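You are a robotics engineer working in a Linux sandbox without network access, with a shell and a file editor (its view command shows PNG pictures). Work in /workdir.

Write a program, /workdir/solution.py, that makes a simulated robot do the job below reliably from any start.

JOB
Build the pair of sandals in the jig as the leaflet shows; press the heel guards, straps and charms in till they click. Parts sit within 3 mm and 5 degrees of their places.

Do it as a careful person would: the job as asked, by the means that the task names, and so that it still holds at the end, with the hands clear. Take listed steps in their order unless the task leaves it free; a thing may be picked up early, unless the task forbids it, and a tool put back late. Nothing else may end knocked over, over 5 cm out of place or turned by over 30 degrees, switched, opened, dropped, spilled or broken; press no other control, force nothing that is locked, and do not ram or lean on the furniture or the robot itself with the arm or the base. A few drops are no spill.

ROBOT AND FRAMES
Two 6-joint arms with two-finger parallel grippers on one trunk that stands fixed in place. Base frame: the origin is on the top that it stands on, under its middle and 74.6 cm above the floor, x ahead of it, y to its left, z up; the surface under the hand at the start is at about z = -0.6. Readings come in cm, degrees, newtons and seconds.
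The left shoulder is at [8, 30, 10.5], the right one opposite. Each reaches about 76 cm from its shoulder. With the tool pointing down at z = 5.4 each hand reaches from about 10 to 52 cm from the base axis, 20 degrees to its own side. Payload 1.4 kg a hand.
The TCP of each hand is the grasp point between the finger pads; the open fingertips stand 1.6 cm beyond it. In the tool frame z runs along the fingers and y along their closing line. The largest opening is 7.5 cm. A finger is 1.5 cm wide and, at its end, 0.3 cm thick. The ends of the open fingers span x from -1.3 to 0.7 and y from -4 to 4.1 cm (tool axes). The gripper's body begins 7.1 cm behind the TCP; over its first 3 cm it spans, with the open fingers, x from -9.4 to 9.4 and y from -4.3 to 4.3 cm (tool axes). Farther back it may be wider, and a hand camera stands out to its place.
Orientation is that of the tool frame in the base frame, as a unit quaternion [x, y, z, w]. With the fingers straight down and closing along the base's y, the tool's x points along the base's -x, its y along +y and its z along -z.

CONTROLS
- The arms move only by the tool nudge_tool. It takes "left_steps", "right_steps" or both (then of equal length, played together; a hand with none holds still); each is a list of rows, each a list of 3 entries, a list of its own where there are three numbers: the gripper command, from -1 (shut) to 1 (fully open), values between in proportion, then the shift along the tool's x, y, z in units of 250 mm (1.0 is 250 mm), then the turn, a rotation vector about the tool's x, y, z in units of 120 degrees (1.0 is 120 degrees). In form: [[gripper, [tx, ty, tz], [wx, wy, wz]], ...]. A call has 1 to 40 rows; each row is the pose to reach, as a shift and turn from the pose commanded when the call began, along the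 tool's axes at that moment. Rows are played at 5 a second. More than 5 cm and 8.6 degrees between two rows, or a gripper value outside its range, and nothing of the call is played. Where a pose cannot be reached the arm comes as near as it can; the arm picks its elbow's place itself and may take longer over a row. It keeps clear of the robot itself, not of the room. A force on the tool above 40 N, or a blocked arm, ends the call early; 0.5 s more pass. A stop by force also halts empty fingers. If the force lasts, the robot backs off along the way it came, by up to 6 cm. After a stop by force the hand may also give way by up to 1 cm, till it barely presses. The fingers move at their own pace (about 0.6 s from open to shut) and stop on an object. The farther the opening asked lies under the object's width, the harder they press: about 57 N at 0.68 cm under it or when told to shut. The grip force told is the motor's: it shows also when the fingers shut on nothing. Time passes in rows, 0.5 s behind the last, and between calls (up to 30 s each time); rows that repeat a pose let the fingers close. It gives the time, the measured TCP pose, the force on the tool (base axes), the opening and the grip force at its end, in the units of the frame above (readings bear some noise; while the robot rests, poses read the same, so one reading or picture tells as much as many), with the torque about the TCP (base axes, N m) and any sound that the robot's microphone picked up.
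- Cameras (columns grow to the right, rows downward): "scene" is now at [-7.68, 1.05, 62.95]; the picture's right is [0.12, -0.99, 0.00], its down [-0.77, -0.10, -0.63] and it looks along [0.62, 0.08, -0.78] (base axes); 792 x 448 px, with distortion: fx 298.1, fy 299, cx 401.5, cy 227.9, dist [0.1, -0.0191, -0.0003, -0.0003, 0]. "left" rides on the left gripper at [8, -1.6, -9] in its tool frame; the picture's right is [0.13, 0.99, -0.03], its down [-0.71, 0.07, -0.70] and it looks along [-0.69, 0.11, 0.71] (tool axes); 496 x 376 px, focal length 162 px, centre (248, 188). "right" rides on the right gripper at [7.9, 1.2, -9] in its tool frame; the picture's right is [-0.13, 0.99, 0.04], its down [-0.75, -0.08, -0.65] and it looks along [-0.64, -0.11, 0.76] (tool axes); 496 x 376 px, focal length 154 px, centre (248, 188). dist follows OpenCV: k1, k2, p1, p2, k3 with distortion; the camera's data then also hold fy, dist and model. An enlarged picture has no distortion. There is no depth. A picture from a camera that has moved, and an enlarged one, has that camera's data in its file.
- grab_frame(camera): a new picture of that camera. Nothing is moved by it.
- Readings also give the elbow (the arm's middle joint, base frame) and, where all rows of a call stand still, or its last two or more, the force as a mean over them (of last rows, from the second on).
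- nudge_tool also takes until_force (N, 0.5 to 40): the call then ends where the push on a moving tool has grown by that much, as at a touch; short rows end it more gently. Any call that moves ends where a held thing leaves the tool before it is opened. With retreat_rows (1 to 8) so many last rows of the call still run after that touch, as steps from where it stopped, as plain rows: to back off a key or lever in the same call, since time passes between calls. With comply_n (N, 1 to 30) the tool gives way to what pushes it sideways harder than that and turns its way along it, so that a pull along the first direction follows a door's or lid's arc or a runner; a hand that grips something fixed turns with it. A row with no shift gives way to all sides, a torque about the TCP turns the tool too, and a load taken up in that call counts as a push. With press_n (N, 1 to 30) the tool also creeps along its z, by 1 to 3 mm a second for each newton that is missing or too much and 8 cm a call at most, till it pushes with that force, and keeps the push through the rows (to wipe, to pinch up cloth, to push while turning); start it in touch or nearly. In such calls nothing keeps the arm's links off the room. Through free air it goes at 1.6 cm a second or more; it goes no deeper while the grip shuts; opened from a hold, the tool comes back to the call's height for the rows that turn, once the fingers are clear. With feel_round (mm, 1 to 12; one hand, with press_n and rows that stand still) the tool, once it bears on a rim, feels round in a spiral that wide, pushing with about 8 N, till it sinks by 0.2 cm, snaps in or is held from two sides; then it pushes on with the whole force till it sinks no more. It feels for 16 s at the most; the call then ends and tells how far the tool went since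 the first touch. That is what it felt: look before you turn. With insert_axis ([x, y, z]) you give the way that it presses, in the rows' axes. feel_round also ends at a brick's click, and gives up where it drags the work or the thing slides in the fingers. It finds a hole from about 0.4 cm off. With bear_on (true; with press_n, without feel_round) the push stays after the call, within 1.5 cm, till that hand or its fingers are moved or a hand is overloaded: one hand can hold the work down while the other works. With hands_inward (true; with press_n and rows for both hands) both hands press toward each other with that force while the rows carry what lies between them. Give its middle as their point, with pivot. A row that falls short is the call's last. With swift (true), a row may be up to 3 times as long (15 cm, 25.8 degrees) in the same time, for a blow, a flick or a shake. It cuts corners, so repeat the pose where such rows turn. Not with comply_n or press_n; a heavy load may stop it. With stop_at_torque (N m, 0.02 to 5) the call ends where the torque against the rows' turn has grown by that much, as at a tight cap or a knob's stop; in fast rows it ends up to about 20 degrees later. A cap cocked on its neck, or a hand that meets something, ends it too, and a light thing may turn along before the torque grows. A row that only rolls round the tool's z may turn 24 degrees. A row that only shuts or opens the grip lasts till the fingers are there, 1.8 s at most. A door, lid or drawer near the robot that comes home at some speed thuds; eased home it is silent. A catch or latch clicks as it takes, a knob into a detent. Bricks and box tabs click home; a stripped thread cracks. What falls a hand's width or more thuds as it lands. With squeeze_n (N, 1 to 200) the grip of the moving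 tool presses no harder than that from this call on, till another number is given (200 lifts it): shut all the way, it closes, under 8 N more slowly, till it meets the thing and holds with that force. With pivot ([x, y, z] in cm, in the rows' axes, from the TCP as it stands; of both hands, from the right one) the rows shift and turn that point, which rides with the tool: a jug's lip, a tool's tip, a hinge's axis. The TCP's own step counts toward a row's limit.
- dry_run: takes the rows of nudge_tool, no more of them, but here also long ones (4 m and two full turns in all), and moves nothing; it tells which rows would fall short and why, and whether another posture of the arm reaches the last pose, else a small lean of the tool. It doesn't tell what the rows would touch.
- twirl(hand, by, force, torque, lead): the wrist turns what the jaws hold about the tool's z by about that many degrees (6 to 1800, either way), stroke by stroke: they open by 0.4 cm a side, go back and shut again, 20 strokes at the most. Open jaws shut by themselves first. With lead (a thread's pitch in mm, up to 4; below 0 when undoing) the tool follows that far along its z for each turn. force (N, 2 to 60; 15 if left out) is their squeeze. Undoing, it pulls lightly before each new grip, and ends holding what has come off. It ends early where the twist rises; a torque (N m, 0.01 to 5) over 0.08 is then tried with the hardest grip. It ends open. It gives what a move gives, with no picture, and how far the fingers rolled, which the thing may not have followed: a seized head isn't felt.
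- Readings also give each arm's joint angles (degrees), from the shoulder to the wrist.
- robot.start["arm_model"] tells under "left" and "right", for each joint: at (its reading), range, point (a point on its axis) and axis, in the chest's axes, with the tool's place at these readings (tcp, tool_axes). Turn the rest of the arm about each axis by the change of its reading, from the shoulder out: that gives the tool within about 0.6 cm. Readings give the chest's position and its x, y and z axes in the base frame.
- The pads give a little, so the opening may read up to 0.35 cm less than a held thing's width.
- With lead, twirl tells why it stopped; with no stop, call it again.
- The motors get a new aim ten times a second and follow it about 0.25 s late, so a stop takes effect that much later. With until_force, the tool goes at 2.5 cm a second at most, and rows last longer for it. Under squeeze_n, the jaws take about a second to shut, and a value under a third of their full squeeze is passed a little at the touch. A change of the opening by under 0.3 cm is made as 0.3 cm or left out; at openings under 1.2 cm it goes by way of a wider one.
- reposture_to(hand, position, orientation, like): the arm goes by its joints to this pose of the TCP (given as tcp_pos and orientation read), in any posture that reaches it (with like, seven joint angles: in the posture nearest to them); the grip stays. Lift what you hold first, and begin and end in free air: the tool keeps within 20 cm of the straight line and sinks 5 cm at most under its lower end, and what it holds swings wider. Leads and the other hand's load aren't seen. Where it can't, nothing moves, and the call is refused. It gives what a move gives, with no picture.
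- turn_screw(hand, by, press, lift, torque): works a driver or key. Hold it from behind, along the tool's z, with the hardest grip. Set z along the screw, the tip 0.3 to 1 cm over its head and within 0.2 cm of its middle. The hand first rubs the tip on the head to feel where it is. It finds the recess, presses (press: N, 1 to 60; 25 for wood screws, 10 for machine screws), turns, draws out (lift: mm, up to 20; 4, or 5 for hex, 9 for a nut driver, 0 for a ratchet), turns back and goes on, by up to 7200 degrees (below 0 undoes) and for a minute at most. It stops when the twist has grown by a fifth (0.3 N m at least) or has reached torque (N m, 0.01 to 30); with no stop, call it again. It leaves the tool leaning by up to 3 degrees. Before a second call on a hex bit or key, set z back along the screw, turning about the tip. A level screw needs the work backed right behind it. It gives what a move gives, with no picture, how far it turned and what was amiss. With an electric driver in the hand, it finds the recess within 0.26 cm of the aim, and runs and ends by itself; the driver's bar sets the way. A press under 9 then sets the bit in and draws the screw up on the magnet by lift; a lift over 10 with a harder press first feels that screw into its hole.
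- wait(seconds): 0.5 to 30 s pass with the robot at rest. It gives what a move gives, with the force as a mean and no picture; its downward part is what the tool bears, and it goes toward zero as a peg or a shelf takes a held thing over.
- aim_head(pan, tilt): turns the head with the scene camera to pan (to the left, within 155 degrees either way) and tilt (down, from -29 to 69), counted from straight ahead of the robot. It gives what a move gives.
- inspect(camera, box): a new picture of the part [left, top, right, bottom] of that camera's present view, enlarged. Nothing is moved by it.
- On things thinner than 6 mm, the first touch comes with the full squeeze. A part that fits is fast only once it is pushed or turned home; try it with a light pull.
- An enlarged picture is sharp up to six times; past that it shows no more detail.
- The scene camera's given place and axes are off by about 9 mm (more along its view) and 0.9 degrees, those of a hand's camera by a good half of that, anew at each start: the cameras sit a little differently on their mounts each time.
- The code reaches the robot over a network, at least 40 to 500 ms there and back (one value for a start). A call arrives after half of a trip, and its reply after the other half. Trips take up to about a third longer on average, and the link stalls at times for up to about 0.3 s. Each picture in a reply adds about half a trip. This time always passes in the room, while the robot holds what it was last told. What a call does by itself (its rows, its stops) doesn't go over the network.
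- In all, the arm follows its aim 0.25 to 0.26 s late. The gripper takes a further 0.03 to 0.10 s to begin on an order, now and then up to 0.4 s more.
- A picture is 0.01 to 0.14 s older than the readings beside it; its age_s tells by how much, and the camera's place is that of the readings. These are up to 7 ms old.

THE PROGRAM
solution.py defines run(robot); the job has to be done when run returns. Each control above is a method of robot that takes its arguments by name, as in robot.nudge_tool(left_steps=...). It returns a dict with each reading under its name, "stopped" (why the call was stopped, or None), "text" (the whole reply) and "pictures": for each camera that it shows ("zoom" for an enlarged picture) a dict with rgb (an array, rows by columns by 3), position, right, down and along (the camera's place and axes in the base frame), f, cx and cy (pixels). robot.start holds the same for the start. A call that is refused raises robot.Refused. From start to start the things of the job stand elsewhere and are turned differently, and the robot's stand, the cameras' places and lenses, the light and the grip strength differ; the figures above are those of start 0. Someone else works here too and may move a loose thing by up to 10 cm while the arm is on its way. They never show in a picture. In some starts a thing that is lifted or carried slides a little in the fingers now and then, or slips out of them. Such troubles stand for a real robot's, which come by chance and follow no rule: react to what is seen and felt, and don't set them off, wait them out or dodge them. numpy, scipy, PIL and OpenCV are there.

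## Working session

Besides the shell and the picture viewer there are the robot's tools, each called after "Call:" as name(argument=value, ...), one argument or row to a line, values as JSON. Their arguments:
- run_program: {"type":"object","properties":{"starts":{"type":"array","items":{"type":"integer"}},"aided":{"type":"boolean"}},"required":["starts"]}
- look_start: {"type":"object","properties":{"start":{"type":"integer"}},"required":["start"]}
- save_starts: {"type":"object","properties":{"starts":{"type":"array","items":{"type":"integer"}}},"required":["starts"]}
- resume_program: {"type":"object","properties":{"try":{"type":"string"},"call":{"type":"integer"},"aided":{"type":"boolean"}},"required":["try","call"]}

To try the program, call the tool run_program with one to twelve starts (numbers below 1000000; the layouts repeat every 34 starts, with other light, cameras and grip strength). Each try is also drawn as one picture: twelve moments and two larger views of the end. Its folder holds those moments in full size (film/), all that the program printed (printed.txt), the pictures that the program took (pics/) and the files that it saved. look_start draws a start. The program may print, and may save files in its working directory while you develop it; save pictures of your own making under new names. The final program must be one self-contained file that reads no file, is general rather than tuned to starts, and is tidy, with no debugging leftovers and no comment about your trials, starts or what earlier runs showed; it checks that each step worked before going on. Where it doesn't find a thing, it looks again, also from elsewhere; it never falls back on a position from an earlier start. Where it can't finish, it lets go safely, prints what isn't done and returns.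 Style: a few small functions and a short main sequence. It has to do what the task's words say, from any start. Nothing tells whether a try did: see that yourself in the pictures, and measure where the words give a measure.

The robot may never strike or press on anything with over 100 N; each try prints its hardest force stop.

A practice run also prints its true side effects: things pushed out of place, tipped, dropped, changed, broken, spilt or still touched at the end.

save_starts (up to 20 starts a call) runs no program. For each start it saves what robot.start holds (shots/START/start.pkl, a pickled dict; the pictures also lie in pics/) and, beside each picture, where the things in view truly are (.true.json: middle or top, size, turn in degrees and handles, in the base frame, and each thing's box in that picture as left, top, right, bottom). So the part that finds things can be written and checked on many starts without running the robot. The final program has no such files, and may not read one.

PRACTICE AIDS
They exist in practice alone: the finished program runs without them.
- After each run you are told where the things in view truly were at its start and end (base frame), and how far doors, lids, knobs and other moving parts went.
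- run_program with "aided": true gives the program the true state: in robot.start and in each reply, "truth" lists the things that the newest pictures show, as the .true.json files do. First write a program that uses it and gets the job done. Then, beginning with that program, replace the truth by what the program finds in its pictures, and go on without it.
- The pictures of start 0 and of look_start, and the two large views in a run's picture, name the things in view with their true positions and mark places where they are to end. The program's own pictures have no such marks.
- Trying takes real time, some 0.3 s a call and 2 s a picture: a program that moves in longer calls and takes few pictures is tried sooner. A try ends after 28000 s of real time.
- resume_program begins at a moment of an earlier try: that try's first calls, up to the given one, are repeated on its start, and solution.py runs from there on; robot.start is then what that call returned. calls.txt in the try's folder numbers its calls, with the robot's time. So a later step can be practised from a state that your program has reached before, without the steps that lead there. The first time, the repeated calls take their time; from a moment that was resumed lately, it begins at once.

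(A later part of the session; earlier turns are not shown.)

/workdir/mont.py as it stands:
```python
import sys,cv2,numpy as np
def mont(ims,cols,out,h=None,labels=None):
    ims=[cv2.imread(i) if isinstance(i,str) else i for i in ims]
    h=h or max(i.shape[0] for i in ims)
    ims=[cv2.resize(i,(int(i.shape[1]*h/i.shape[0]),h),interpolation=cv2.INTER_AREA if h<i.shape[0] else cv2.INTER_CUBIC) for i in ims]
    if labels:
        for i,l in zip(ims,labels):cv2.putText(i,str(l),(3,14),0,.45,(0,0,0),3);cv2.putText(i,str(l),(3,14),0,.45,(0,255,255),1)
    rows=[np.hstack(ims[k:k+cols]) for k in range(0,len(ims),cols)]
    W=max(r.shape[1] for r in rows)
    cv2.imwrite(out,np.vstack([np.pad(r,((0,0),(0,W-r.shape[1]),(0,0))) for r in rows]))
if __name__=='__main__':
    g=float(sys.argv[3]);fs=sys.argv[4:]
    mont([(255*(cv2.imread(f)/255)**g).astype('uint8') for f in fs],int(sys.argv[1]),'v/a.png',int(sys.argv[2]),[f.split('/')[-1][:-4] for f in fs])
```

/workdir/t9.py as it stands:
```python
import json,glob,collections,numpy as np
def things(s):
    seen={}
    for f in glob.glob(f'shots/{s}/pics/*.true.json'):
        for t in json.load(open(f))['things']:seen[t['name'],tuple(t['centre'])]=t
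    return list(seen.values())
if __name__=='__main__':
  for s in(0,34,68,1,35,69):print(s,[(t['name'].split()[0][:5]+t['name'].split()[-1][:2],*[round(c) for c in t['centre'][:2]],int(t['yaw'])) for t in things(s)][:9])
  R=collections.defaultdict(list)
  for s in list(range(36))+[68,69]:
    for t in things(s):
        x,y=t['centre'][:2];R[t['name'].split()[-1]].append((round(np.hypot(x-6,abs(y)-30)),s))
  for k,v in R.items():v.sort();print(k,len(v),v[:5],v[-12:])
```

```bash
cd /workdir; cat src/9_skills.py
```

```text
# ------------------------------------------------------------------ looking

def refit(bench, arm, thing, spread, guesses=None, axes=np.eye(3), mesh=None):
    """Takes a picture and fits a thing whose pose is nearly known: the pose and the share of edges that match."""
    guesses, mesh = np.array(guesses or [thing.T]), mesh or thing.mesh
    middles, blockers = move(guesses, mesh.middle), bench.blockers(arm, thing)
    view = arm.view(middles.mean(0), mesh.size + 1.5 + np.ptp(middles[:, 2]))
    per_cm = view.focal[0] / norm(middles[0] - view.T[:3, 3])
    scales = np.geomspace(max(3, per_cm * spread[0] / 3), max(1, per_cm * .035), 4)[[0, 1, 2, 3, 3]]
    fits = [fit(mesh, guess, [view], spread, blockers, scales, axes) for guess in guesses]
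    while len(fits) < 8 and max(share for _, share in fits) < .55:
        start = nudged(guesses[0], np.kron(np.eye(2), axes) @ RANDOM.normal(0, spread))
        fits.append(fit(mesh, guesses[0], [view], spread, blockers, scales, axes, start))
    T, share = max(fits, key=lambda found: found[1])
    if len(guesses) == 1:  # a small thing's size tells little of its distance
        sight = unit(move(T, mesh.middle) - view.T[:3, 3])
        off, way = np.array([move(T, mesh.middle) - middles[0], sight]) @ axes / spread[:3]
        T = pose(-sight * (off @ way) / (way @ way + (mesh.size / .3) ** 2)) @ T
    log('  refit', thing.name, share, gap(guesses[0], T)); snap(view, thing, T, blockers, None if mesh is thing.mesh else (arm.grasp, min(1, (arm.width + .03) / arm.span)))  # DEV
    return T, share


def locate(bench, arm, host):
    """Where this hand's camera sees a thing that stands still."""
    T, share = refit(bench, arm, host, (.15, .15, .12, .6, .6, 1))
    return T if share > .45 else host.T


def nearest_seat(part):
    return part.look_alike(part.seats[0], part.T)


def misfit(part):
    """How far a part is from its seat: sideways, upward at its worst corner, and turned about the vertical."""
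    seat, hull = nearest_seat(part), part.mesh.hull
    off = gap(seat @ pose(part.mesh.middle), part.T @ pose(part.mesh.middle))
    return norm(off[:2]), (move(part.T, hull) - move(seat, hull))[:, 2].max(), abs(off[5]) * (len(part.symmetry) < 20)


def in_its_host(part):
    return part.host is not None and part.host.placed and misfit(part)[0] < 1.5 and misfit(part)[1] > -1


def find_in_seat(bench, arm, part):
    """Looks whether a part stands in its seat, at whatever depth."""
    seen = locate(bench, arm, part.host) @ inv(part.host.T)
    guesses = [lift(height) @ seen @ nearest_seat(part) for height in np.arange(0, part.entry + .4, .25)]
    T, share = refit(bench, arm, part, (.15, .15, .2, 5, 5, 6), guesses)
    if share > .5:
        part.T, part.seen_closely = inv(seen) @ T, True
    return share > .5


def possible_poses(part):
    """Sets of poses that a part may have near its supposed place, each with how unlikely it is."""
    if part.outlines:
        turns = heading(part.T) + np.array([-4, -2, 0, 2, 4, 176, 178, 180, 182, 184])
        return [(pose(part.middle) @ turn('z', turns) @ pose(-part.mesh.middle), 0)]
    others = [(part.poses_at(part.middle, 12, [rest]), .1 * np.exp(-steadiness(part.mesh, rest) / 4)) for rest in part.rests]
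    return [(part.T[None], 0), *others]


def recognise(bench, arm, part):
    """Searches a close picture for a part that may lie any way round near its supposed place."""
    if part.kind != 'charm' and in_its_host(part) and find_in_seat(bench, arm, part):
        return True
    reach, spread = (1.2, (1, 1, .3, 1, 1, 10)) if part.outlines else (2, (1, 1, 1, 8, 8, 15))
    view, fingers = arm.view(part.middle, part.mesh.size + 2 * reach), move(arm.tool, finger_triangles(arm.width))
    twins = [other for other in bench.loose() if other.kind == part.kind and part.outlines] or [part]
    heights, options = bench.heights(part), []
    for one, (poses, doubt) in itertools.product(twins, possible_poses(part)):
        score, T, share = best_pose(one, poses, view, reach, spread, 2 + 3 // len(part.rests), fingers)
        adrift = abs(hover(one, T, heights)) * (not in_its_host(part))
        options.append((score - doubt - np.interp(adrift, (.25, .9), (0, .15)), max(score, min(share - .08, score + .15)), T, one))
    _, score, T, found = max(options, key=lambda option: option[0])
    log(' recognise', part.name, '->', found.name, score, gap(part.T, T), 'tilt', tilt(T), 'low', move(T, part.mesh.hull)[:, 2].min()); snap(view, found, T)  # DEV
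    if score > .56:
        T, part.T = found.look_alike(T, part.T), found.T
        bench.confirm(found, T)
    return score > .56 and found is part


def examine(bench, part):
    """Looks at a part, and at what lies close to it, with a hand's camera."""
    if part.T is None:
        bench.find(part)
    for _ in range(3):
        for _, sight, q, arm in bench.viewpoints(part.middle, part.mesh.size, part.sights[-2:])[:1]:
            part.sights.append(sight)
            with contextlib.suppress(Trouble):
                bench.go(arm, q, WIDEST)
                if recognise(bench, arm, part):
                    return [recognise(bench, arm, other) for other in bench.neighbours(part, 3) if not other.seen_closely]
    part.lose()
    raise Trouble('the %s is not where it was seen' % part.name)


# ------------------------------------------------------------------ taking and placing

def check_hold(bench, arm):
    """Measures how the part sits in the hand, where it may have turned or slid."""
    part = arm.load
    part.T = arm.tool @ inv(arm.grasp)
    mesh = part.mesh if part.kind == 'charm' else part.mesh.squashed(arm.grasp, min(1, (arm.width + .03) / arm.span))
    T, share = refit(bench, arm, part, (.15, .06, .15, 2, 4, 4), None, arm.tool[:3, :3], mesh)
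    if share < .6:
        pinch = arm.tool @ lift(TIP - .5)
        swung = pinch @ turn('y', np.arange(-30, 31, 15)) @ inv(pinch) @ part.T
        guesses = [T @ turn('z', angle) for T in swung for angle in (range(-45, 46, 15) if part.kind == 'charm' else [0])]
        T, share = refit(bench, arm, part, (.4, .1, .4, 6, 10, 10), guesses, arm.tool[:3, :3], mesh)
    if share < .5 or arm.width < .4 * arm.span:
        raise Trouble('the %s does not sit in the hand as it should' % part.name)
    part.T, arm.grasp = T, inv(T) @ arm.tool


def feel_beside(bench, arm, part, T):
    """Touches the surface beside a part, if the fingers get there from the pose: how much higher it is than thought."""
    room, level = bench.room(part), move(part.T, part.mesh.hull)[:, 2].min()
    points = move(T, np.vstack([finger_points(arm.width), BODY]))
    lowest = points[points[:, 2].argmin()]
    flat = room.headroom(room.wide, points) > lowest[2] - level - .05 and Room.chart.lookup(room.fine, lowest) > level - .1
    return arm.touch_down(T, level) - level if flat and lowest[2] < level + 1.2 else np.inf


def close_in(bench, part, plan):
    """Brings the open fingers round the part, with a last look at it from just above. Returns the part's pose."""
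    arm, above, supposed = plan.arm, lift(HANDLING[part.kind].rise), part.T
    bench.go(arm, arm.joints(above @ part.T @ plan.grasp), plan.opening)
    arm.glide(above @ part.T @ plan.grasp, 4)
    T, share = refit(bench, arm, part, (.25, .25, .15, 2, 2, 5))
    if share < .58:
        share = float(recognise(bench, arm, part) and (abs(gap(supposed, part.T)) < (1, 1, .5, 12, 12, 12)).all())
        T = part.T
    if share > .48:
        arm.glide(lift(-.6) @ above @ T @ plan.grasp, 3)
        higher = feel_beside(bench, arm, part, T @ plan.grasp) if part.mesh.size < 5 else np.inf
        log('  felt', higher)  # DEV
        if abs(higher) < .55:
            felt = lift(part.middle[2] + higher - move(T, part.mesh.middle)[2]) @ T
            T, share = refit(bench, arm, part, (.3, .3, .04, 2, 2, 5), [felt])
    if share < .48:
        part.seen_closely = False
        raise Trouble('the %s has moved' % part.name)
    arm.settle(T @ plan.grasp, .1 if part.kind == 'charm' else .13)
    return T


def take(bench, part, plan):
    arm, handling = plan.arm, HANDLING[part.kind]
    part.failed_holds.append(part.T @ plan.grasp)
    part.T = T = close_in(bench, part, plan)
    tool = arm.tool
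    if part.kind == 'guard':  # held tighter, it springs from the fingers or is too narrow for its slot
        arm.grip(plan.width + .25)
        arm.grip(plan.width - (.14 if plan.place.is_seat else .45 if in_its_host(part) else .3))
    else:
        arm.grip(0, handling.squeeze)
    log(' gripped', part.name, 'width', arm.width, 'of', plan.width, 'force', arm.reply[arm.side + '_gripper_force'], gap(tool, arm.tool))  # DEV
    arm.load, arm.grasp, arm.span, part.seen_closely = part, inv(T) @ tool, plan.width, False
    arm.grasp = arm.grasp @ pose((0, (inv(arm.grasp) @ plan.grasp)[1, 3], 0))
    if not (.5 if part.kind == 'strap' else .8) * plan.width - .35 < arm.width < plan.width + .3:
        let_go(arm, plan.opening, handling.rise)
        raise Trouble('the fingers missed the %s' % part.name)
    arm.glide(lift(handling.rise) @ tool, 2)
    check_hold(bench, arm)
    part.failed_holds, part.sights = [], []


def let_go(arm, opening, rise):
    if arm.load:
        arm.load.T = arm.tool @ inv(arm.grasp)
    arm.load = None
    arm.grip(opening)
    arm.rise(rise)


def press(arm, T, point, force):
    """Presses down harder and harder, and eases off again. Tells whether anything clicked."""
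    reached = 0
    for level in np.linspace(0, force, int(force // 7) + 2)[1:]:
        if not arm.clicked:
            arm.push(T, point, np.r_[np.linspace(reached, level, 4)[1:], level, level])
            reached = level
            log('  push', level, arm.reply[arm.side + '_contact_force'], gap(T, arm.tool))  # DEV
    arm.push(T, point, np.r_[np.linspace(reached, 0, int(reached // 4) + 2)[1:], 0, 0])
    return arm.clicked


def enter(bench, arm, host, seat, entry):
    """Lowers the held part into the opening of its host, whose rim lies `entry` above the seat. Returns the seat's pose."""
    part, dip = arm.load, min(entry, .5)
    target = host.T @ seat
    for attempt in range(4):
        arm.glide(pose((0, -.2 * (part.kind == 'guard'), entry + .55)) @ target @ arm.grasp, 6)
        check_hold(bench, arm)
        target = locate(bench, arm, host) @ seat
        rim = lift(entry) @ target @ arm.grasp
        corners = move(inv(arm.grasp), part.mesh.hull[move(target, part.mesh.hull)[:, 2].argsort()[:40]])
        if part.kind == 'guard':  # it comes from the heel's side, since the footbed stands higher than the rim
            arm.settle(pose((0, -.2, .25)) @ rim, .09, corners)
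            arm.glide(pose((0, .05, .12)) @ rim, 6, .2)
        else:
            arm.settle(lift(.25) @ rim, .09, corners)
        arm.glide(lift(-dip) @ rim, 6, .2)
        for reach in (.12, .22, 0):
            depth = (move(rim, corners) - move(arm.tool, corners))[:, 2].mean()
            log('  depth', depth, gap(rim, arm.tool))  # DEV
            if depth > min(.25, move(rim, finger_points(arm.width))[:, 2].min() - move(rim, corners)[:, 2].min() - .15):
                return target
            if reach:
                arm.stir(lift(-depth) @ rim, move(rim, corners).mean(0), reach, 32 * reach / part.mesh.size * (part.kind != 'charm'))
    raise Trouble('the %s does not go into the %s' % (part.name, host.name))


def put(bench, plan):
    """Carries the held part to its place, as squarely as the hand can hold it there, and lets go of it."""
    arm, part, (host, T, *_) = plan.arm, plan.arm.load, plan.place
    handling, leans = HANDLING[part.kind], np.arange(-12., 13, 2)
    poses = leaning(T, arm.grasp[:3, 1], leans)
    costs = workable(arm, lift(plan.place.short + .15) @ poses, present_hold(arm), abs(leans)[:, None], bench.room(), handling.rise - .5)[:, 0]
    lean = leans[np.minimum(costs, 99 + abs(leans)).argmin()] * (len(part.rests) > 1)
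    log(' put', part.name, host and host.name, costs.min(), 'lean', lean, 'grasp off', gap(np.eye(4), inv(plan.grasp) @ arm.grasp))  # DEV
    entry = 0 if host is None else part.entry
    target = leaning(T, arm.grasp[:3, 1], lean)
    bench.go(arm, arm.joints(lift(min(handling.rise, entry + 1.5)) @ target @ arm.grasp))
    if host is None:
        with contextlib.suppress(Trouble):
            check_hold(bench, arm)
        arm.glide(lift(-.1 - move(target, part.mesh.hull)[:, 2].min()) @ target @ arm.grasp, 8, .4)
    else:
        target = enter(bench, arm, host, inv(host.T) @ target, entry)
        goal = lift(max(0, handling.short - .2)) @ target @ arm.grasp
        arm.glide(goal, 3, .3)
        if plan.place.is_seat and not handling.short:
            force = handling.force if tilt(goal) > 155 and part.kind == 'charm' else 6
            part.clicked = press(arm, goal, move(target, (*part.mesh.middle[:2], 0)), force)
    let_go(arm, max(plan.opening, arm.width + .6), handling.rise)
    part.T = T
    return arm


def press_on_top(bench, part, shift):
    """Presses a part home with the fingertips, which first work it sideways by the shift."""
    y, opening, ways = {'guard': (-1.45, 3.5, [0]), 'strap': (.6, 0, [0, 90]), 'charm': (0, 0, [60, 90, 120])}.get(part.kind, (0, 0, [0, 90]))
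    top = move(part.T, (0, y, 0))
    top[2] = move(part.T, part.mesh.hull)[:, 2].max() - .5 * (part.kind == 'sole')
    grasps = make_grasps([((0, 0, 0), way, opening, way / 90) for way in ways], np.arange(-15., 16, 5), [(.07, 0, 0)], (0,))
    costs = [workable(arm, lift(.6) @ pose([top]), grasps, grasps.cost[None] + (arm is not bench.active), bench.room(), 1)[0] for arm in bench.arms]
    if not np.isfinite(costs).any():
        raise Trouble('no hand gets at the %s' % part.name)
    which, k = np.unravel_index(np.argmin(costs), np.shape(costs))
    tips = move(grasps.pose[k], finger_points(opening))
    arm, T = bench.arms[which], pose(top - tips[tips[:, 2] < tips[:, 2].min() + .06].mean(0)) @ grasps.pose[k]
    bench.go(arm, arm.joints(lift(1.5) @ T), opening)
    if part.kind == 'charm':
        T = locate(bench, arm, part.host) @ inv(part.host.T) @ T
    arm.settle(lift(.4) @ T, .12)
    arm.glide(lift(-.1) @ T, 2, .2)
    T = pose((*shift[:2], -.1)) @ T
    if HANDLING[part.kind].force < 10:
        arm.stir(lift(-.2) @ T, top, .2, 2)
    part.clicked |= press(arm, T, top, HANDLING[part.kind].force)
    arm.rise(2)


# ------------------------------------------------------------------ the job

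def carry(bench, part, plan):
    log(' direct' if plan.place.is_seat else ' aside', part.name, plan.arm.side, plan.cost, plan.place.host and plan.place.host.kind, plan.place.T[:2, 3], 'tilt', tilt(part.T), tilt(plan.place.T), 'tool', 180 - tilt(part.T @ plan.grasp), 180 - tilt(plan.place.T @ plan.grasp), 'pad', move(inv(plan.grasp), part.mesh.centre_of_mass)[::2], 'w', plan.width, plan.opening)  # DEV
    take(bench, part, plan)
    arm = put(bench, plan)
    part.tries += plan.place.is_seat
    if plan.place.is_seat and find_in_seat(bench, arm, part):
        make_fast(bench, part)


def shove(bench, part):
    """Pushes a part a little way with the shut fingers, if that can be done."""
    for arm, T, step in best_shove(bench, part):
        log(' shove', part.name, arm.side, part.middle, step, 180 - tilt(T))  # DEV
        bench.go(arm, arm.joints(lift(HANDLING[part.kind].rise) @ T), 0)
        arm.settle(T, .2)
        arm.glide(pose(step) @ T, 2, .4)
        arm.glide(pose(.85 * step) @ T)
        arm.rise(HANDLING[part.kind].rise)
        part.T = pose(step - unit(step)) @ part.T
        part.lose()
        bench.find(part)
        return True


def lay_down(bench, part):
    """Carries a part to a free place on the table, if that can be done."""
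    if not part.seen_closely:
        examine(bench, part)
    room = bench.room(part)
    for plan in moves(bench.arms, part, part.T, table_places(part, bench.arms, room), room)[:1]:
        carry(bench, part, plan)
        return True


def set_aside(bench, part):
    """Moves a part to where there is more room; if no hand gets at it, a neighbour goes first."""
    near, further = bench.neighbours(part, 2), bench.neighbours(part, 9)
    ways = (lay_down, [part, *near]), (shove, [part]), (lay_down, further), (shove, further)
    if not any(way(bench, one) for way, parts in ways for one in parts):
        raise Trouble('no hand gets at the %s' % part.name)


def near_seat(part):
    """Whether a part lies so well in its seat that pressing will bring it home."""
    aside, high, turned = misfit(part)
    limit = part.entry + (-.1 if part.kind in ('guard', 'strap') else .4)
    return aside < .5 and -1 < high < limit and turned < (3.2 if part.kind == 'charm' else 12) and not (part.turned_over and tilt(part.T) > 90)


def turn_over(part):
    """A heel guard's ends look alike, but only one of them clicks: notes that it stands on the wrong one."""
    log(' turn_over')  # DEV
    part.T, part.turned_over, part.tries = part.look_alike(part.T, part.T @ part.symmetry[int(tilt(part.T) < 90)]), True, 0


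def make_fast(bench, part):
    """Presses on a part that lies in its seat, till it is home."""
    for pressed in range(3):
        aside, high, turned = misfit(part)
        log(' misfit', part.name, aside, high, turned, 'clicked', part.clicked)  # DEV
        if part.clicked or (HANDLING[part.kind].force < 10 and aside < .25 and high < .28 and turned < 4.5):
            part.T, part.placed = nearest_seat(part), True
            return
        if not near_seat(part):
            break
        if pressed and part.kind == 'guard' and high < .5:
            return turn_over(part)
        press_on_top(bench, part, gap(part.T, nearest_seat(part)))
        examine(bench, part)
    raise Trouble('the %s is not in its seat' % part.name)


def advance(bench, part):
    """Takes the next step that brings the part to its seat."""
    examine(bench, part)
    if near_seat(part):
        return make_fast(bench, part)
    if part.kind == 'guard' and part.tries > 1:
        turn_over(part)
    for other in bench.in_the_way(part):
        return set_aside(bench, other)
    for count in 1, 2, 3:
        plan = first_move(bench, part, part.T, bench.room(part), count)
        if plan:
            return carry(bench, part, plan)
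    set_aside(bench, part)


def free_hand(bench, arm):
    """Lays down what a hand still holds, on a free place if it can, or notes that it is lost."""
    part, room = arm.load, bench.room()
    part.T = arm.tool @ inv(arm.grasp)
    if arm.width < .1:
        arm.load = None
        return part.lose()
    for plan in moves([arm], part, part.T, table_places(part, [arm], room), room)[:2]:
        with contextlib.suppress(Trouble):
            return put(bench, plan) if arm.load else None
    points = np.vstack([move(inv(arm.grasp), part.mesh.points), BODY, finger_points(arm.width)])
    with contextlib.suppress(Trouble):
        arm.glide(lift(-max(room.headroom(room.fine, move(arm.tool, points)), 0)) @ arm.tool, 3)
    let_go(arm, arm.width + .8, 2.5)


def persist(bench, step, part, done):
    """Repeats a step on a part till it is done, also after mishaps."""
    why = 'the %s does not go into its place' % part.name
    for _ in range(16):
        try:
            step(bench, part)
        except Trouble as trouble:
            log('TROUBLE', part.name, trouble)  # DEV
            why = trouble
            if bench.active.load:
                with contextlib.suppress(Trouble):
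                    free_hand(bench, bench.active)
        if done():
            return
    raise Trouble(why)


def steps(parts):
    """The leaflet's order, with a second look at the footbeds once the heel guards have been worked in beside them."""
    return [part for kind in ('sole', 'cushion', 'footbed', 'guard', 'footbed', 'strap', 'charm') for part in parts if part.kind == kind]


def build(bench):
    for part in bench.parts:
        if part.T is None or part.kind == 'charm' and not part.seen_closely:  # these may lie unnoticed on other parts
            persist(bench, examine, part, lambda: part.seen_closely)
    for part in steps(bench.parts):
        log('==', part.name)  # DEV
        part.placed = False
        persist(bench, advance, part, lambda: part.placed)


def run(robot):
    bench = None
    try:
        bench = Bench(robot)
        bench.prepare()
        build(bench)
    except Trouble as why:
        print('Stopped: %s. Not fitted: %s.' % (why, ', '.join(part.name for part in bench.parts if not part.placed) if bench else 'all parts'))
    for arm in bench.arms if bench else []:
        with contextlib.suppress(Trouble):
            park(arm, bench.room())
```

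```bash
cd /workdir; cat devrun.py; echo ----; cat R; echo ----; cat L; echo ---; cat S; echo ---; cat build.sh; echo ---; cat snaps.py; echo ---; cat kin.py
```

```text
"""dev wrapper: counts calls, pickles checkpoints; RESUME=(folder,call) continues from one"""
import re,pickle,sys,traceback,time
import sandals
from sandals import *
class Counted:
    def __init__(s,robot):s.r=robot;s.start=robot.start;s.Refused=robot.Refused
    def __getattr__(s,n):
        f=getattr(s.r,n)
        def g(**k):
            COUNT[1]+=1
            r=f(**k);COUNT[2]=r.get('time_s',COUNT[2])
            if n in('nudge_tool','wait'):
                odd=[l for l in r['text'].split('\n') if not re.match(r'(left|right)(_tcp|_orien|_contact|_torque|_grip|_joint|_elbow|_mean| joints allow)|chest|head pan|time_s',l)]
                if odd:log('   TEXT',' | '.join(odd)[:200])
            return r
        return g
def save(bench):
    R=bench.robot;bench.robot=None;keepers=[(a.robot,a.reply) for a in bench.arms]
    for a in bench.arms:a.robot=None;a.reply={k:v for k,v in a.reply.items() if k!='pictures'}
    M=[(p,p.mesh) for p in [bench.rack]+bench.parts]
    for p,m in M:p.mesh=None
    import gzip
    with gzip.open('ck%04d.pkl'%COUNT[1],'wb',1) as f:pickle.dump(bench,f)
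    for p,m in M:p.mesh=m
    bench.robot=R
    for a in bench.arms:a.robot=R
def loadck(folder,call):
    import gzip;f='/workdir/runs/%s/ck%04d.pkl'%(folder,call)
    try:bench=pickle.load(gzip.open(f))
    except gzip.BadGzipFile:bench=pickle.load(open(f,'rb'))
    rack,parts=make_parts()
    for p,n in zip([bench.rack]+bench.parts,[rack]+parts):
        p.mesh,p.seat,p.entry,p.rests=n.mesh,n.seat,n.entry,n.rests
        for k,v in n.__dict__.items():p.__dict__.setdefault(k,v)
    return bench
LIMIT=[1e9]
class Budget(Exception):pass
def go(robot,resume=None,last=18,then=None):
    sandals.print=lambda *a,**k:print(*a,**k) if k else None
    robot=Counted(robot);t0=time.time()
    if resume:
        bench=loadck(*resume);bench.robot=robot;COUNT[1]=resume[1]
        if not hasattr(bench,'scene_camera'):
            import glob;v=pickle.load(open(sorted(glob.glob('/workdir/runs/02*_start7/plan00*.pkl'))[-1],'rb'))['view'];bench.scene_camera=v.T,v.white
        for a in bench.arms:a.robot=robot;a.__dict__.setdefault('barred',[]);a.clicked=False
        for p in bench.things()[1:]:p.T=nearest_seat(p) if p.placed else p.T
    else:
        bench=Bench(robot);bench.prepare()
    for n in 'advance','make_fast','examine':
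        def w(b,p,f=getattr(sandals,n),n=n):
            if n!='make_fast' and COUNT[1]>LIMIT[0]:raise Budget()
            if n!='examine':save(b)
            return f(b,p)
        setattr(sandals,n,w)
    try:
        for part in bench.parts*(not resume):
            if part.T is None or (part.kind=='charm' or not last) and not part.seen_closely:
                try:LIMIT[0]=COUNT[1]+150;persist(bench,sandals.examine,part,lambda:part.seen_closely)
                except (Trouble,Budget) as e:log('GAVE UP',e)
        if not resume:
            pickle.dump((bench.stand,{p.name:p.T for p in [bench.rack]+bench.parts},bench.clutter.astype('f2')),open('layout.pkl','wb'))
        for part in (bench.parts[:last] if isinstance(last,int) else [bench.parts[i] for i in last]):
            if part.placed or not part.host.placed:continue
            log('==',part.name,'real %.0f cpu %.0f'%(time.time()-t0,time.process_time()))
            try:LIMIT[0]=COUNT[1]+400;persist(bench,sandals.advance,part,lambda:part.placed)
            except (Trouble,Budget) as e:log('GAVE UP',e)
        log('ALL DONE')
        if then:then(bench)
    except Trouble as e:log('GAVE UP',e);print('gave up',e)
    except Exception:log('CRASH',traceback.format_exc());print('crash')
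    save(bench)
    for a in bench.arms:park(a,bench.room())
    overview(robot,bench.stand) if 0 else None
----
#!/usr/bin/env python3
"""R runprefix : one compact line per start"""
import sys,glob,re
for r in sorted(glob.glob('/workdir/runs/%s*'%sys.argv[1]),key=lambda r:int(r.split('start')[1])):
    out=[];
    for l in open(r+'/log.txt'):
        w=l.split()
        if len(w)<3 or not w[0].isdigit():
            if 'Error' in l:out.append(l.strip()[:90])
            continue
        k=w[2]
        if k=='==':out.append('|'+w[3][0]+(w[4] if w[4]!='heel' else 'guard')[:3]+' ')
        elif k in('aside','direct','shove','look_over','overview'):out.append({'aside':'a','direct':'D','shove':'S','look_over':'l','overview':'O'}[k])
        elif k=='depth':out.append('.')
        elif k=='misfit':out.append('m')
        elif k=='turn_over':out.append('F')
        elif k=='TROUBLE':
            for a,b in(('not where','gone'),('missed','miss'),('has moved','moved'),('does not sit','sit'),('left the tool','drop'),('go into','entry'),('no hand','nohand'),('not in its seat','seat'),('clear way','way'),('fell short','short'),('cannot reach','reach'),('in sight','unseen'),('force','FORCE'),('',' '.join(w[3:])[-50:])):
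                if a in l:out.append('<%s@%s>'%(b,w[0]));break
        elif k in('GAVE','CRASH'):out.append(' %s@%s '%(k,w[0]))
        n=w[0]
    print(r.split('start')[-1],n,re.sub(r'l{5,}',lambda m:'l%d'%len(m[0]),re.sub(r'\|\w+ a?D\.{1,2}m{1,2}(?=\||$)','|',''.join(out))))
----
#!/bin/sh
# L run [regex to drop] : compact log
grep -v "options\| jig \|settle${2:+\|$2}" /workdir/runs/$1/log.txt | sed 's/  */ /g; s/\[ /[/g; s/ \]/]/g; s/\([ [-]\)0\./\1./g; s/ [0-9]*s / /; s/ charm//g; s/ cushion//g; s/ heel//g; s/recognise .* -> /rec /' | cut -c1-${W:-170}
---
#!/bin/sh
# S last [folder call] : dev solution.py
R=None; [ -n "$2" ] && R="('$2',$3)"
printf "import sys\nsys.path.insert(0,'/workdir')\nimport devrun\ndef run(robot):devrun.go(robot,$R,$1)\n" > /workdir/solution.py
---
#!/bin/sh
# sandals.py = all sections; ./build.sh final -> solution.py without DEV lines
export LC_ALL=C; cd /workdir; cat src/[0-9]*.py > sandals.py
[ "$1" = final ] && grep -v '# DEV' sandals.py | sed 's/, like=None//' > solution.py
python3 -c "import sandals"
---
from dev import *
import sys
def loadsnap(run,n):
    d=pickle.load(open(f'/workdir/runs/{run}/snaps/{int(n):04d}.pkl','rb'));d['view'].rgb=cv2.imdecode(d['view'].rgb,1);return d
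rack,parts=make_parts();P={p.name:p for p in [rack,parts[0].host]+parts}
if __name__=='__main__':
    fs=[];run=None
    import os;args=[]
    for a in sys.argv[2:]:
        if 'start' in a:run=a;continue
        lo,hi=int(a.split('-')[0]),int(a.split('-')[-1]);args+=[(run,n) for n in range(lo,hi+1) if os.path.exists(f'runs/{run}/snaps/{n:04d}.pkl')]
    for run,a in args:
        d=loadsnap(run,a);s=600/d['view'].rgb.shape[1]
        f=f'v/s_{run[-7:]}_{a}.png';cv2.imwrite(f,draw(d['view'],[(P[d['name']].mesh.squashed(*d['squash']) if d.get('squash') else P[d['name']].mesh,d['T'])],s,d['blockers']));fs.append(f)
    import subprocess;subprocess.run(['python3','mont.py',sys.argv[1],'300','1',*fs])
---
"""offline kinematic run of the whole planner: python3 kin.py layouts... [-v]"""
from dev import *
import sys,sandals,os
from t9 import things
S=sandals;LOG=[]
S.log=lambda *a:LOG.append(' '.join(str(round(float(x),1) if isinstance(x,(float,np.floating)) else x) for x in a))
S.print=lambda *a:0
def play(s,c,**k):s.read=s.command=np.array(c[-1]);s.clicked=True;s.width=s.opening if not s.load else s.width
def grip(s,o,q=200):s.opening=o;s.width=o or sys._getframe(1).f_locals.get('plan',Move(*[0]*6)).width
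def sync(s):s.command=s.read
Arm.play,Arm.grip,Arm.synchronise=play,grip,sync
S.refit=lambda b,a,t,sp,guess=None,*r,**k:(t.T if guess is None else guess[0],1.)
def recognise(b,a,p):p.seen_closely=True;return True
S.recognise=recognise
S.feel_beside=lambda *a:np.inf
def shove(b,p,f=S.shove,g=S.best_shove):
    r=g(b,p);S.best_shove=lambda *a:r;T,c=p.T,pose(p.middle)
    if f(b,p):p.T=pose(r[0][2]-unit(r[0][2]))@c@turn('z',RANDOM.uniform(-25,25))@inv(c)@T;return True
S.shove=shove
def find(s,p):
    if sys._getframe(1).f_code.co_name!='shove':raise Trouble('LOST '+p.name)
Bench.find=find
class Stuck(Exception):pass
def adv(b,p,f=S.advance):
    t=[l for l in LOG if 'TROUBLE' in l]
    if len(t)>2:raise Stuck
    f(b,p)
S.advance=adv
def install(b,p):persist(b,S.advance,p,lambda:p.placed)
def layout(n):
    f='/tmp/layout%d.pkl'%n
    real=sorted(glob.glob('/workdir/layouts/%d.pkl'%n))
    if real and all(T is not None for T in pickle.load(open(real[0],'rb'))[1].values()):return pickle.load(open(real[0],'rb'))
    if os.path.exists(f):return pickle.load(open(f,'rb'))
    rack,parts=make_parts();r='runs/018_start%d'%n;R=np.random.default_rng(n)
    if os.path.exists(r):stand=[d for d in load(r) if d['tag']=='whole'][0]['stand'];F,U=pickle.load(open(r+'/found.pkl','rb'))
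    else:
        pic=FakeRobot(n).start['pictures']['scene'];T,sc=find_jig(View(pic,camera_pose(pic)));stand=inv(T)
        U=((Room.chart.points()[...,1]>25)*10).astype('f');F={'rack':pose((0,14.5,0))}
    tr=things(n);z0=min(t['foot_top_z'][0] for t in tr);H=bare_table(stand);stamp(H,rack.mesh,F['rack'])
    for p in sorted(parts,key=lambda p:-p.mesh.size):
        key=[k for k in p.name.split() if not(p.kind=='cushion' and k in('left','right'))];m=[t for t in tr if all(k in t['name'] for k in key)]
        if F.get(p.name) is None:
            if m:t=m[0];tr.remove(t);at=move(stand,t['centre']);yaw=t['yaw']+heading(stand);rest=min(p.rests,key=lambda d:abs(tilt(righted(d))-t['tilt'])+d[1])
            else:
                free=ndimage.distance_transform_edt(H==0)*.2
                while 1:
                    at=move(stand,(R.uniform(12,50),R.uniform(-45,45),0))
                    if Room.chart.lookup(free,at)>1.5 and at[1]<20:break
                yaw=R.uniform(0,360);rest=p.rests[R.integers(len(p.rests))]
            T=pose(at)@turn('z',yaw)@righted(rest)@pose(-p.mesh.middle);pts=move(T,p.mesh.points)
            F[p.name]=lift(-pts[:,2].min()+(Room.chart.lookup(H,pts).max() if p.kind=='charm' else 0))@T
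        stamp(H,p.mesh,F[p.name])
    pickle.dump((stand,F,U),open(f,'wb'));return stand,F,U
def bench(n):
    stand,F,U=layout(n);b=Bench.__new__(Bench);b.stand=stand;b.arms=fake_arms(n,stand);b.rack,b.parts=make_parts();b.jig=b.parts[0].host;b.ground=bare_table(stand);b.clutter=U.astype('f');b.active=b.arms[1]
    for a in b.arms:a.home=a.q
    for p in [b.rack]+b.parts:p.T=F[p.name]
    for p in sorted([b.rack]+b.parts,key=lambda p:-p.mesh.size):p.T=b.at_rest(p,p.T)
    return b
if __name__=='__main__':
    for n in [int(a) for a in sys.argv[1:] if a[0]!='-']:
        b=bench(n);t0=time.time();out=[];total=0
        only=[int(a[2:]) for a in sys.argv if a[:2]=='-p']
        for i,p in enumerate(b.parts):
            if only and i not in only:p.T=p.seats[0];p.placed=True;continue
            LOG.clear()
            try:install(b,p)
            except (Trouble,Stuck) as e:
                out.append('FAIL %s: %s'%(p.name,{l.split(p.name,1)[1][1:].replace(p.name,'it') for l in LOG if 'TROUBLE' in l}));p.T=p.seats[0];p.placed=True
                for a in b.arms:a.load=None
            else:out+=list({'(%s)'%l[8:] for l in LOG if 'TROUBLE' in l})
            k=sum(l.startswith(' shove') for l in LOG);out+=['[%d shove %s]'%(k,p.name)]*(k>0)
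            total+=sum(l.startswith((' aside',' direct',' shove')) for l in LOG)
            if '-v' in sys.argv:print('\n'.join(l for l in LOG if l.startswith((' aside',' direct',' shove','TROUBLE'))))
        print(n,'%.0fs'%(time.time()-t0),total,'moves',' '.join(out).replace(' charm','').replace(' heel','').replace(' cushion','').replace('no hand gets at the','nohand'),flush=True)
```

```bash
cd /workdir; ./R 047
```

```text
76 1689 O|lsol aaD.m||||rrou SlSlD.m||||ogua a<sit@415><gone@430>laD.<gone@489>laD.mm|tgua aD..mmFaaaa<sit@691><gone@706>lD.mmFaaa<sit@796><gone@811>lD..<gone@857>llll<gone@895>llll<gone@933> GAVE@933 ||tstr aD<sit@1002>D...mm|wclo Slaa.<gone@1105>la<miss@1123>aa.D........m|||gdia aaaaaaaaaaaaaaaa GAVE@1598 ||
77 1865 Olll<gone@101>lll<gone@115>lll<gone@129>l23|lsol aaD.m||||rrou D<moved@417><gone@425>lD.mm|rsqu SlSlaSll<gone@522>l24<unseen@646>llSl<nohand@672><nohand@674><nohand@676><nohand@678><nohand@680><nohand@682><nohand@684><nohand@686><nohand@688> GAVE@688 |lfoo <nohand@691><nohand@693><nohand@695><nohand@697><nohand@699><nohand@701><nohand@703><nohand@705><nohand@707><nohand@709><nohand@711><nohand@713><nohand@715><nohand@717><nohand@719><nohand@721> GAVE@721 ||ogua a<reach@752>a<sit@764><gone@780>lllla<reach@817>a<reach@824>Sla<sit@847><gone@862>llllSla<sit@919><gone@934>lllla<reach@975><gone@989>lSlSlSl GAVE@1020 |tgua SlaD.mm||tstr D.....mm<seat@1181>aD..mm|wclo Sl<gone@1248>ll<gone@1260>lll<gone@1274>l14Sl<gone@1387>ll<gone@1399>lll<gone@1412>l17<gone@1524>l8<gone@1614>lll<gone@1627>lll<gone@1639> GAVE@1639 |bbal D...m||gdia D<reach@1721>D.m|rhea aaD..mm|
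78 131 Ollll CRASH@131 
79 1002 O|lsol aD<drop@133><gone@147>llllD.m||lrou D.mmm||||||ogua aD.mmFaaaD.mm|tgua Sla<moved@578>SlSlSlSlSl<nohand@631><nohand@636><nohand@638><nohand@644><nohand@646><nohand@652><nohand@654><nohand@660><nohand@662> GAVE@662 |||wclo aa.D.m|bbal D<moved@819>D.m|ysta <nohand@848><nohand@851><nohand@854><nohand@856><nohand@859><nohand@862><nohand@864><nohand@867><nohand@870><nohand@872><nohand@875><nohand@878><nohand@880><nohand@883><nohand@886><nohand@888> GAVE@888 |||
80 1301 O|lsol aaD.m||||rrou SlSlaSlSlSlSlSlSla<nohand@384><nohand@387><nohand@389>SlSl<nohand@411> GAVE@411 ||||ogua <gone@520>lla<sit@539><gone@552>llllSlSlSla<sit@631><gone@645>llll<nohand@677><nohand@679><nohand@682>SlSlaD.<gone@763> GAVE@763 |tgua a<sit@780><gone@795>lllla<drop@843><gone@855>la<sit@871><gone@886>la<sit@901><gone@916>laD.mm||tstr D...mm|wclo aa.D<sit@1114>D..m||||rhea D...m|
81 1153 Olll|lsol aaD.m||lrou D<FORCE@224>D.m||rrou S<short@280>D<FORCE@286>D.m||||ogua a<sit@416><gone@430>llllaD.mmFaa<sit@551>D.<gone@594>llllaD<short@657>aaaaaa GAVE@774 ||ostr <gone@838>laD.mm||wclo aa.D.m|bbal D<reach@998>D..m||||
```

```bash
cd /workdir; for s in 76 77 79 80 81; do echo == $s; W=150 ./L 047_start$s | grep -A3 "aside.*guard\|direct.*guard\|gripped.*guard" | grep "aside\|direct\|gripped\|TROUBLE" | sed 's/orange guard/og/g; s/teal guard/tg/g; s/of 4.89//; s/w 4.89.*//; s/does not sit.*/SIT/' | awk '/aside|direct/{printf "\n%s %s %s %s ",$1,$2,$4,$6; for(i=1;i<=NF;i++) if($i=="tilt"){printf "tilt %d>%d tool %d>%d pad %s %s",$(i+1),$(i+2),$(i+4),$(i+5),$(i+7),$(i+8)}} /gripped/{printf " w %s F %s",$5,$7} /TROUBLE/{printf " %s",$NF}'; echo; done
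```

```text
== 76

404 aside right None tilt 90>179 tool 48>41 pad [1.3 2.18] w 4.44 F .1 SIT
435 aside left None tilt 90>179 tool 42>47 pad [.14 2.42] w 4.52 F 1.4
455 direct left sole tilt 180>180 tool 12>12 pad [1.26 1.43] w 4.73 F .6
493 aside left None tilt 116>179 tool 21>41 pad [-.83 1.66] w 4.49 F 2.2
512 direct left sole tilt 180>180 tool 6>6 pad [1.28 1.31] w 4.62 F 1.0
552 aside left None tilt 90>0 tool 42>48 pad [-.74 2.22] w 4.59 F .9
574 direct right sole tilt 0>0 tool 12>12 pad [-1.12 .93] w 4.73 F 1.0
622 aside left None tilt 179>179 tool 0>0 pad [1.28 1.85] w 4.83 F 36.1
640 aside right None tilt 180>179 tool 6>6 pad [1.28 .72] w 4.56 F 1.9
662 aside right None tilt 180>179 tool 0>0 pad [1.28 1.18] w 4.54 F 1.3
678 aside right None tilt 180>90 tool 42>48 pad [1.3 2.18] w 4.42 F .0 SIT
710 direct left sole tilt 0>0 tool 0>0 pad [1.28 .85] w 4.73 F 1.2
750 aside left None tilt 177>179 tool 6>6 pad [1.38 1.72] w 4.83 F 32.4
766 aside right None tilt 180>179 tool 6>5 pad [1.28 .98] w 4.42 F 2.1
786 aside right None tilt 180>90 tool 48>42 pad [.14 2.42] w 4.61 F .0 SIT
816 direct right sole tilt 0>0 tool 12>12 pad [-1.12 .93] w 4.73 F 1.4
== 77

748 aside right None tilt 90>0 tool 48>42 pad [.97 1.99] there
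754 aside right None tilt 89>0 tool 47>42 pad [.3 2.41] w 4.6 F .0 SIT
814 aside right None tilt 90>179 tool 48>41 pad [.3 2.74] there
820 aside right None tilt 90>179 tool 48>41 pad [.3 2.88] there
836 aside right None tilt 90>0 tool 48>42 pad [1.3 2.18] w 4.6 F .0 SIT
908 aside right None tilt 90>0 tool 48>42 pad [1.3 2.18] w 4.63 F .1 SIT
968 aside right None tilt 90>0 tool 42>48 pad [.14 2.89] w 4.6 F .1 there
1032 aside right None tilt 90>179 tool 42>47 pad [.14 2.42] w 4.45 F 3.3
1052 direct right sole tilt 180>180 tool 6>6 pad [1.28 1.05] w 4.73 F 1.7
== 79

405 aside left None tilt 90>179 tool 41>47 pad [-.74 2.22] w 4.6 F 1.7
423 direct left sole tilt 180>180 tool 0>0 pad [1.28 .85] w 4.71 F .7
463 aside left None tilt 179>179 tool 0>0 pad [1.28 1.32] w 4.86 F 27.4
480 aside left None tilt 180>90 tool 48>42 pad [.14 2.75] w 4.6 F 1.6
500 aside right None tilt 90>0 tool 42>48 pad [.14 2.42] w 4.6 F 1.7
519 direct left sole tilt 0>0 tool 18>18 pad [1.23 .8] w 4.71 F 1.3
== 80

365 aside left None tilt 90>0 tool 36>54 pad [.49 2.94] w 4.6 F .0
527 aside left None tilt 90>0 tool 36>54 pad [.49 2.94] w 4.6 F .0 SIT
618 aside left None tilt 90>0 tool 42>48 pad [.14 2.89] w 4.6 F .0 SIT
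707 aside left None tilt 90>0 tool 42>48 pad [.47 2.94] w 4.6 F 1.4
729 direct left sole tilt 0>0 tool 12>12 pad [1.26 1.43] w 4.71 F 1.3
767 aside right None tilt 90>0 tool 42>48 pad [.14 2.75] w 4.64 F 1.4 SIT
828 aside right None tilt 90>179 tool 48>41 pad [1.3 2.18] w 4.64 F 1.2
860 aside right None tilt 90>0 tool 48>42 pad [1.3 2.18] w 4.6 F .1 SIT
891 aside right None tilt 90>179 tool 48>41 pad [.97 2.13] w 4.6 F .1 SIT
920 aside right None tilt 90>0 tool 42>48 pad [.14 2.75] w 4.64 F 1.2
937 direct right sole tilt 0>0 tool 0>0 pad [1.28 .85] w 4.71 F .9
== 81

406 aside left None tilt 89>0 tool 35>54 pad [.49 2.94] w 4.54 F .2
462 aside right None tilt 90>0 tool 42>48 pad [-.74 2.22] w 4.46 F 3.3
480 direct left sole tilt 0>0 tool 24>24 pad [1.18 .69] w 4.72 F 1.0
525 aside left None tilt 179>179 tool 5>5 pad [1.17 1.97] w 4.86 F 41.1
541 aside left None tilt 180>90 tool 42>48 pad [.3 2.88] w 4.64 F .0
560 direct left sole tilt 0>0 tool 0>0 pad [1.28 .85] w 4.64 F 1.6
628 aside left None tilt 157>90 tool 32>36 pad [.17 .72] w 4.64 F 17.1
645 direct left sole tilt 90>0 tool 36>54 pad [.17 .72] w 4.72 F .3
664 aside left None tilt 90>90 tool 0>0 pad [-.3 .57] w 4.57 F .6
681 aside left None tilt 90>90 tool 0>0 pad [.4 .57] w 4.57 F .6
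699 aside left None tilt 90>90 tool 0>0 pad [.4 .57] w 4.43 F 1.9
720 aside right None tilt 90>90 tool 0>0 pad [.4 .57] w 4.5 F 2.6
739 aside right None tilt 90>90 tool 0>0 pad [.4 .57] w 4.46 F 2.4
758 aside right None tilt 90>90 tool 0>0 pad [.4 .57] w 4.61 F 1.0
777 aside left None tilt 90>0 tool 42>48 pad [-.74 2.08] w 4.5 F 2.7
796 direct left sole tilt 0>0 tool 6>6 pad [1.28 1.31] w 4.61 F 1.9
```

```bash
cd /workdir; export OPENBLAS_NUM_THREADS=1; python3 snaps.py 5 047_start76 404-430 678-706 786-811 2>&1 | tail -1; W=130 ./L 047_start76 | awk '($1>403&&$1<418)||($1>677&&$1<692)'
```

```text
404 rec orange guard .95 [.04 .16 -.19 -4.06 -2.4 -.34] tilt 90.38 low -.23
404 aside orange guard right 9.15 None [26.25 -2.77] tilt 90.0 179.82 tool 48.35 41.82 pad [1.3 2.18] w 4.89 5.99
408 refit orange guard .65 [.11 .24 -.06 -5.74 -3.26 .14]
409 felt inf
412 gripped orange guard width 4.44 of 4.89 force .1 [.02 .06 .02 -.09 .05 -.05]
414 refit orange guard .21 [.03 .07 -.18 -.87 .3 .92]
415 refit orange guard .22 [-.19 -.02 1.47 19.13 -35.98 .17]
415 TROUBLE orange guard the orange guard does not sit in the hand as it should
415 put orange guard None 1.03 lean .0 grasp off [. . . -. -. .]
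678 rec teal guard .86 [.06 .01 -.08 -.22 .37 -.11] tilt 179.63 low -.08
678 aside teal guard right 16.37 None [24.39 -12.65] tilt 180.0 90.0 tool 42.0 48.35 pad [1.3 2.18] w 4.89 5.99
681 refit teal guard .92 [-.03 .09 -.01 .26 -.24 -.22]
682 felt inf
686 TEXT stopped in row 3 (right hand): the held thing left the tool; the commanded pose is now the measured one
686 STOP stopped in row 3 (right hand): the held thing left the tool; the commanded pose is now the measured one [42.69 43.25 86.3
688 gripped teal guard width 4.42 of 4.89 force .0 [-. .01 .02 -.12 .02 -.11]
690 refit teal guard .32 [-.04 .32 -.19 .42 7.98 3.13]
691 refit teal guard .28 [-.05 1.86 -.18 -49.22 1.93 -5.32]
691 TROUBLE teal guard the teal guard does not sit in the hand as it should
691 put teal guard None 1.8 lean .0 grasp off [. . . -. -. -.]
```

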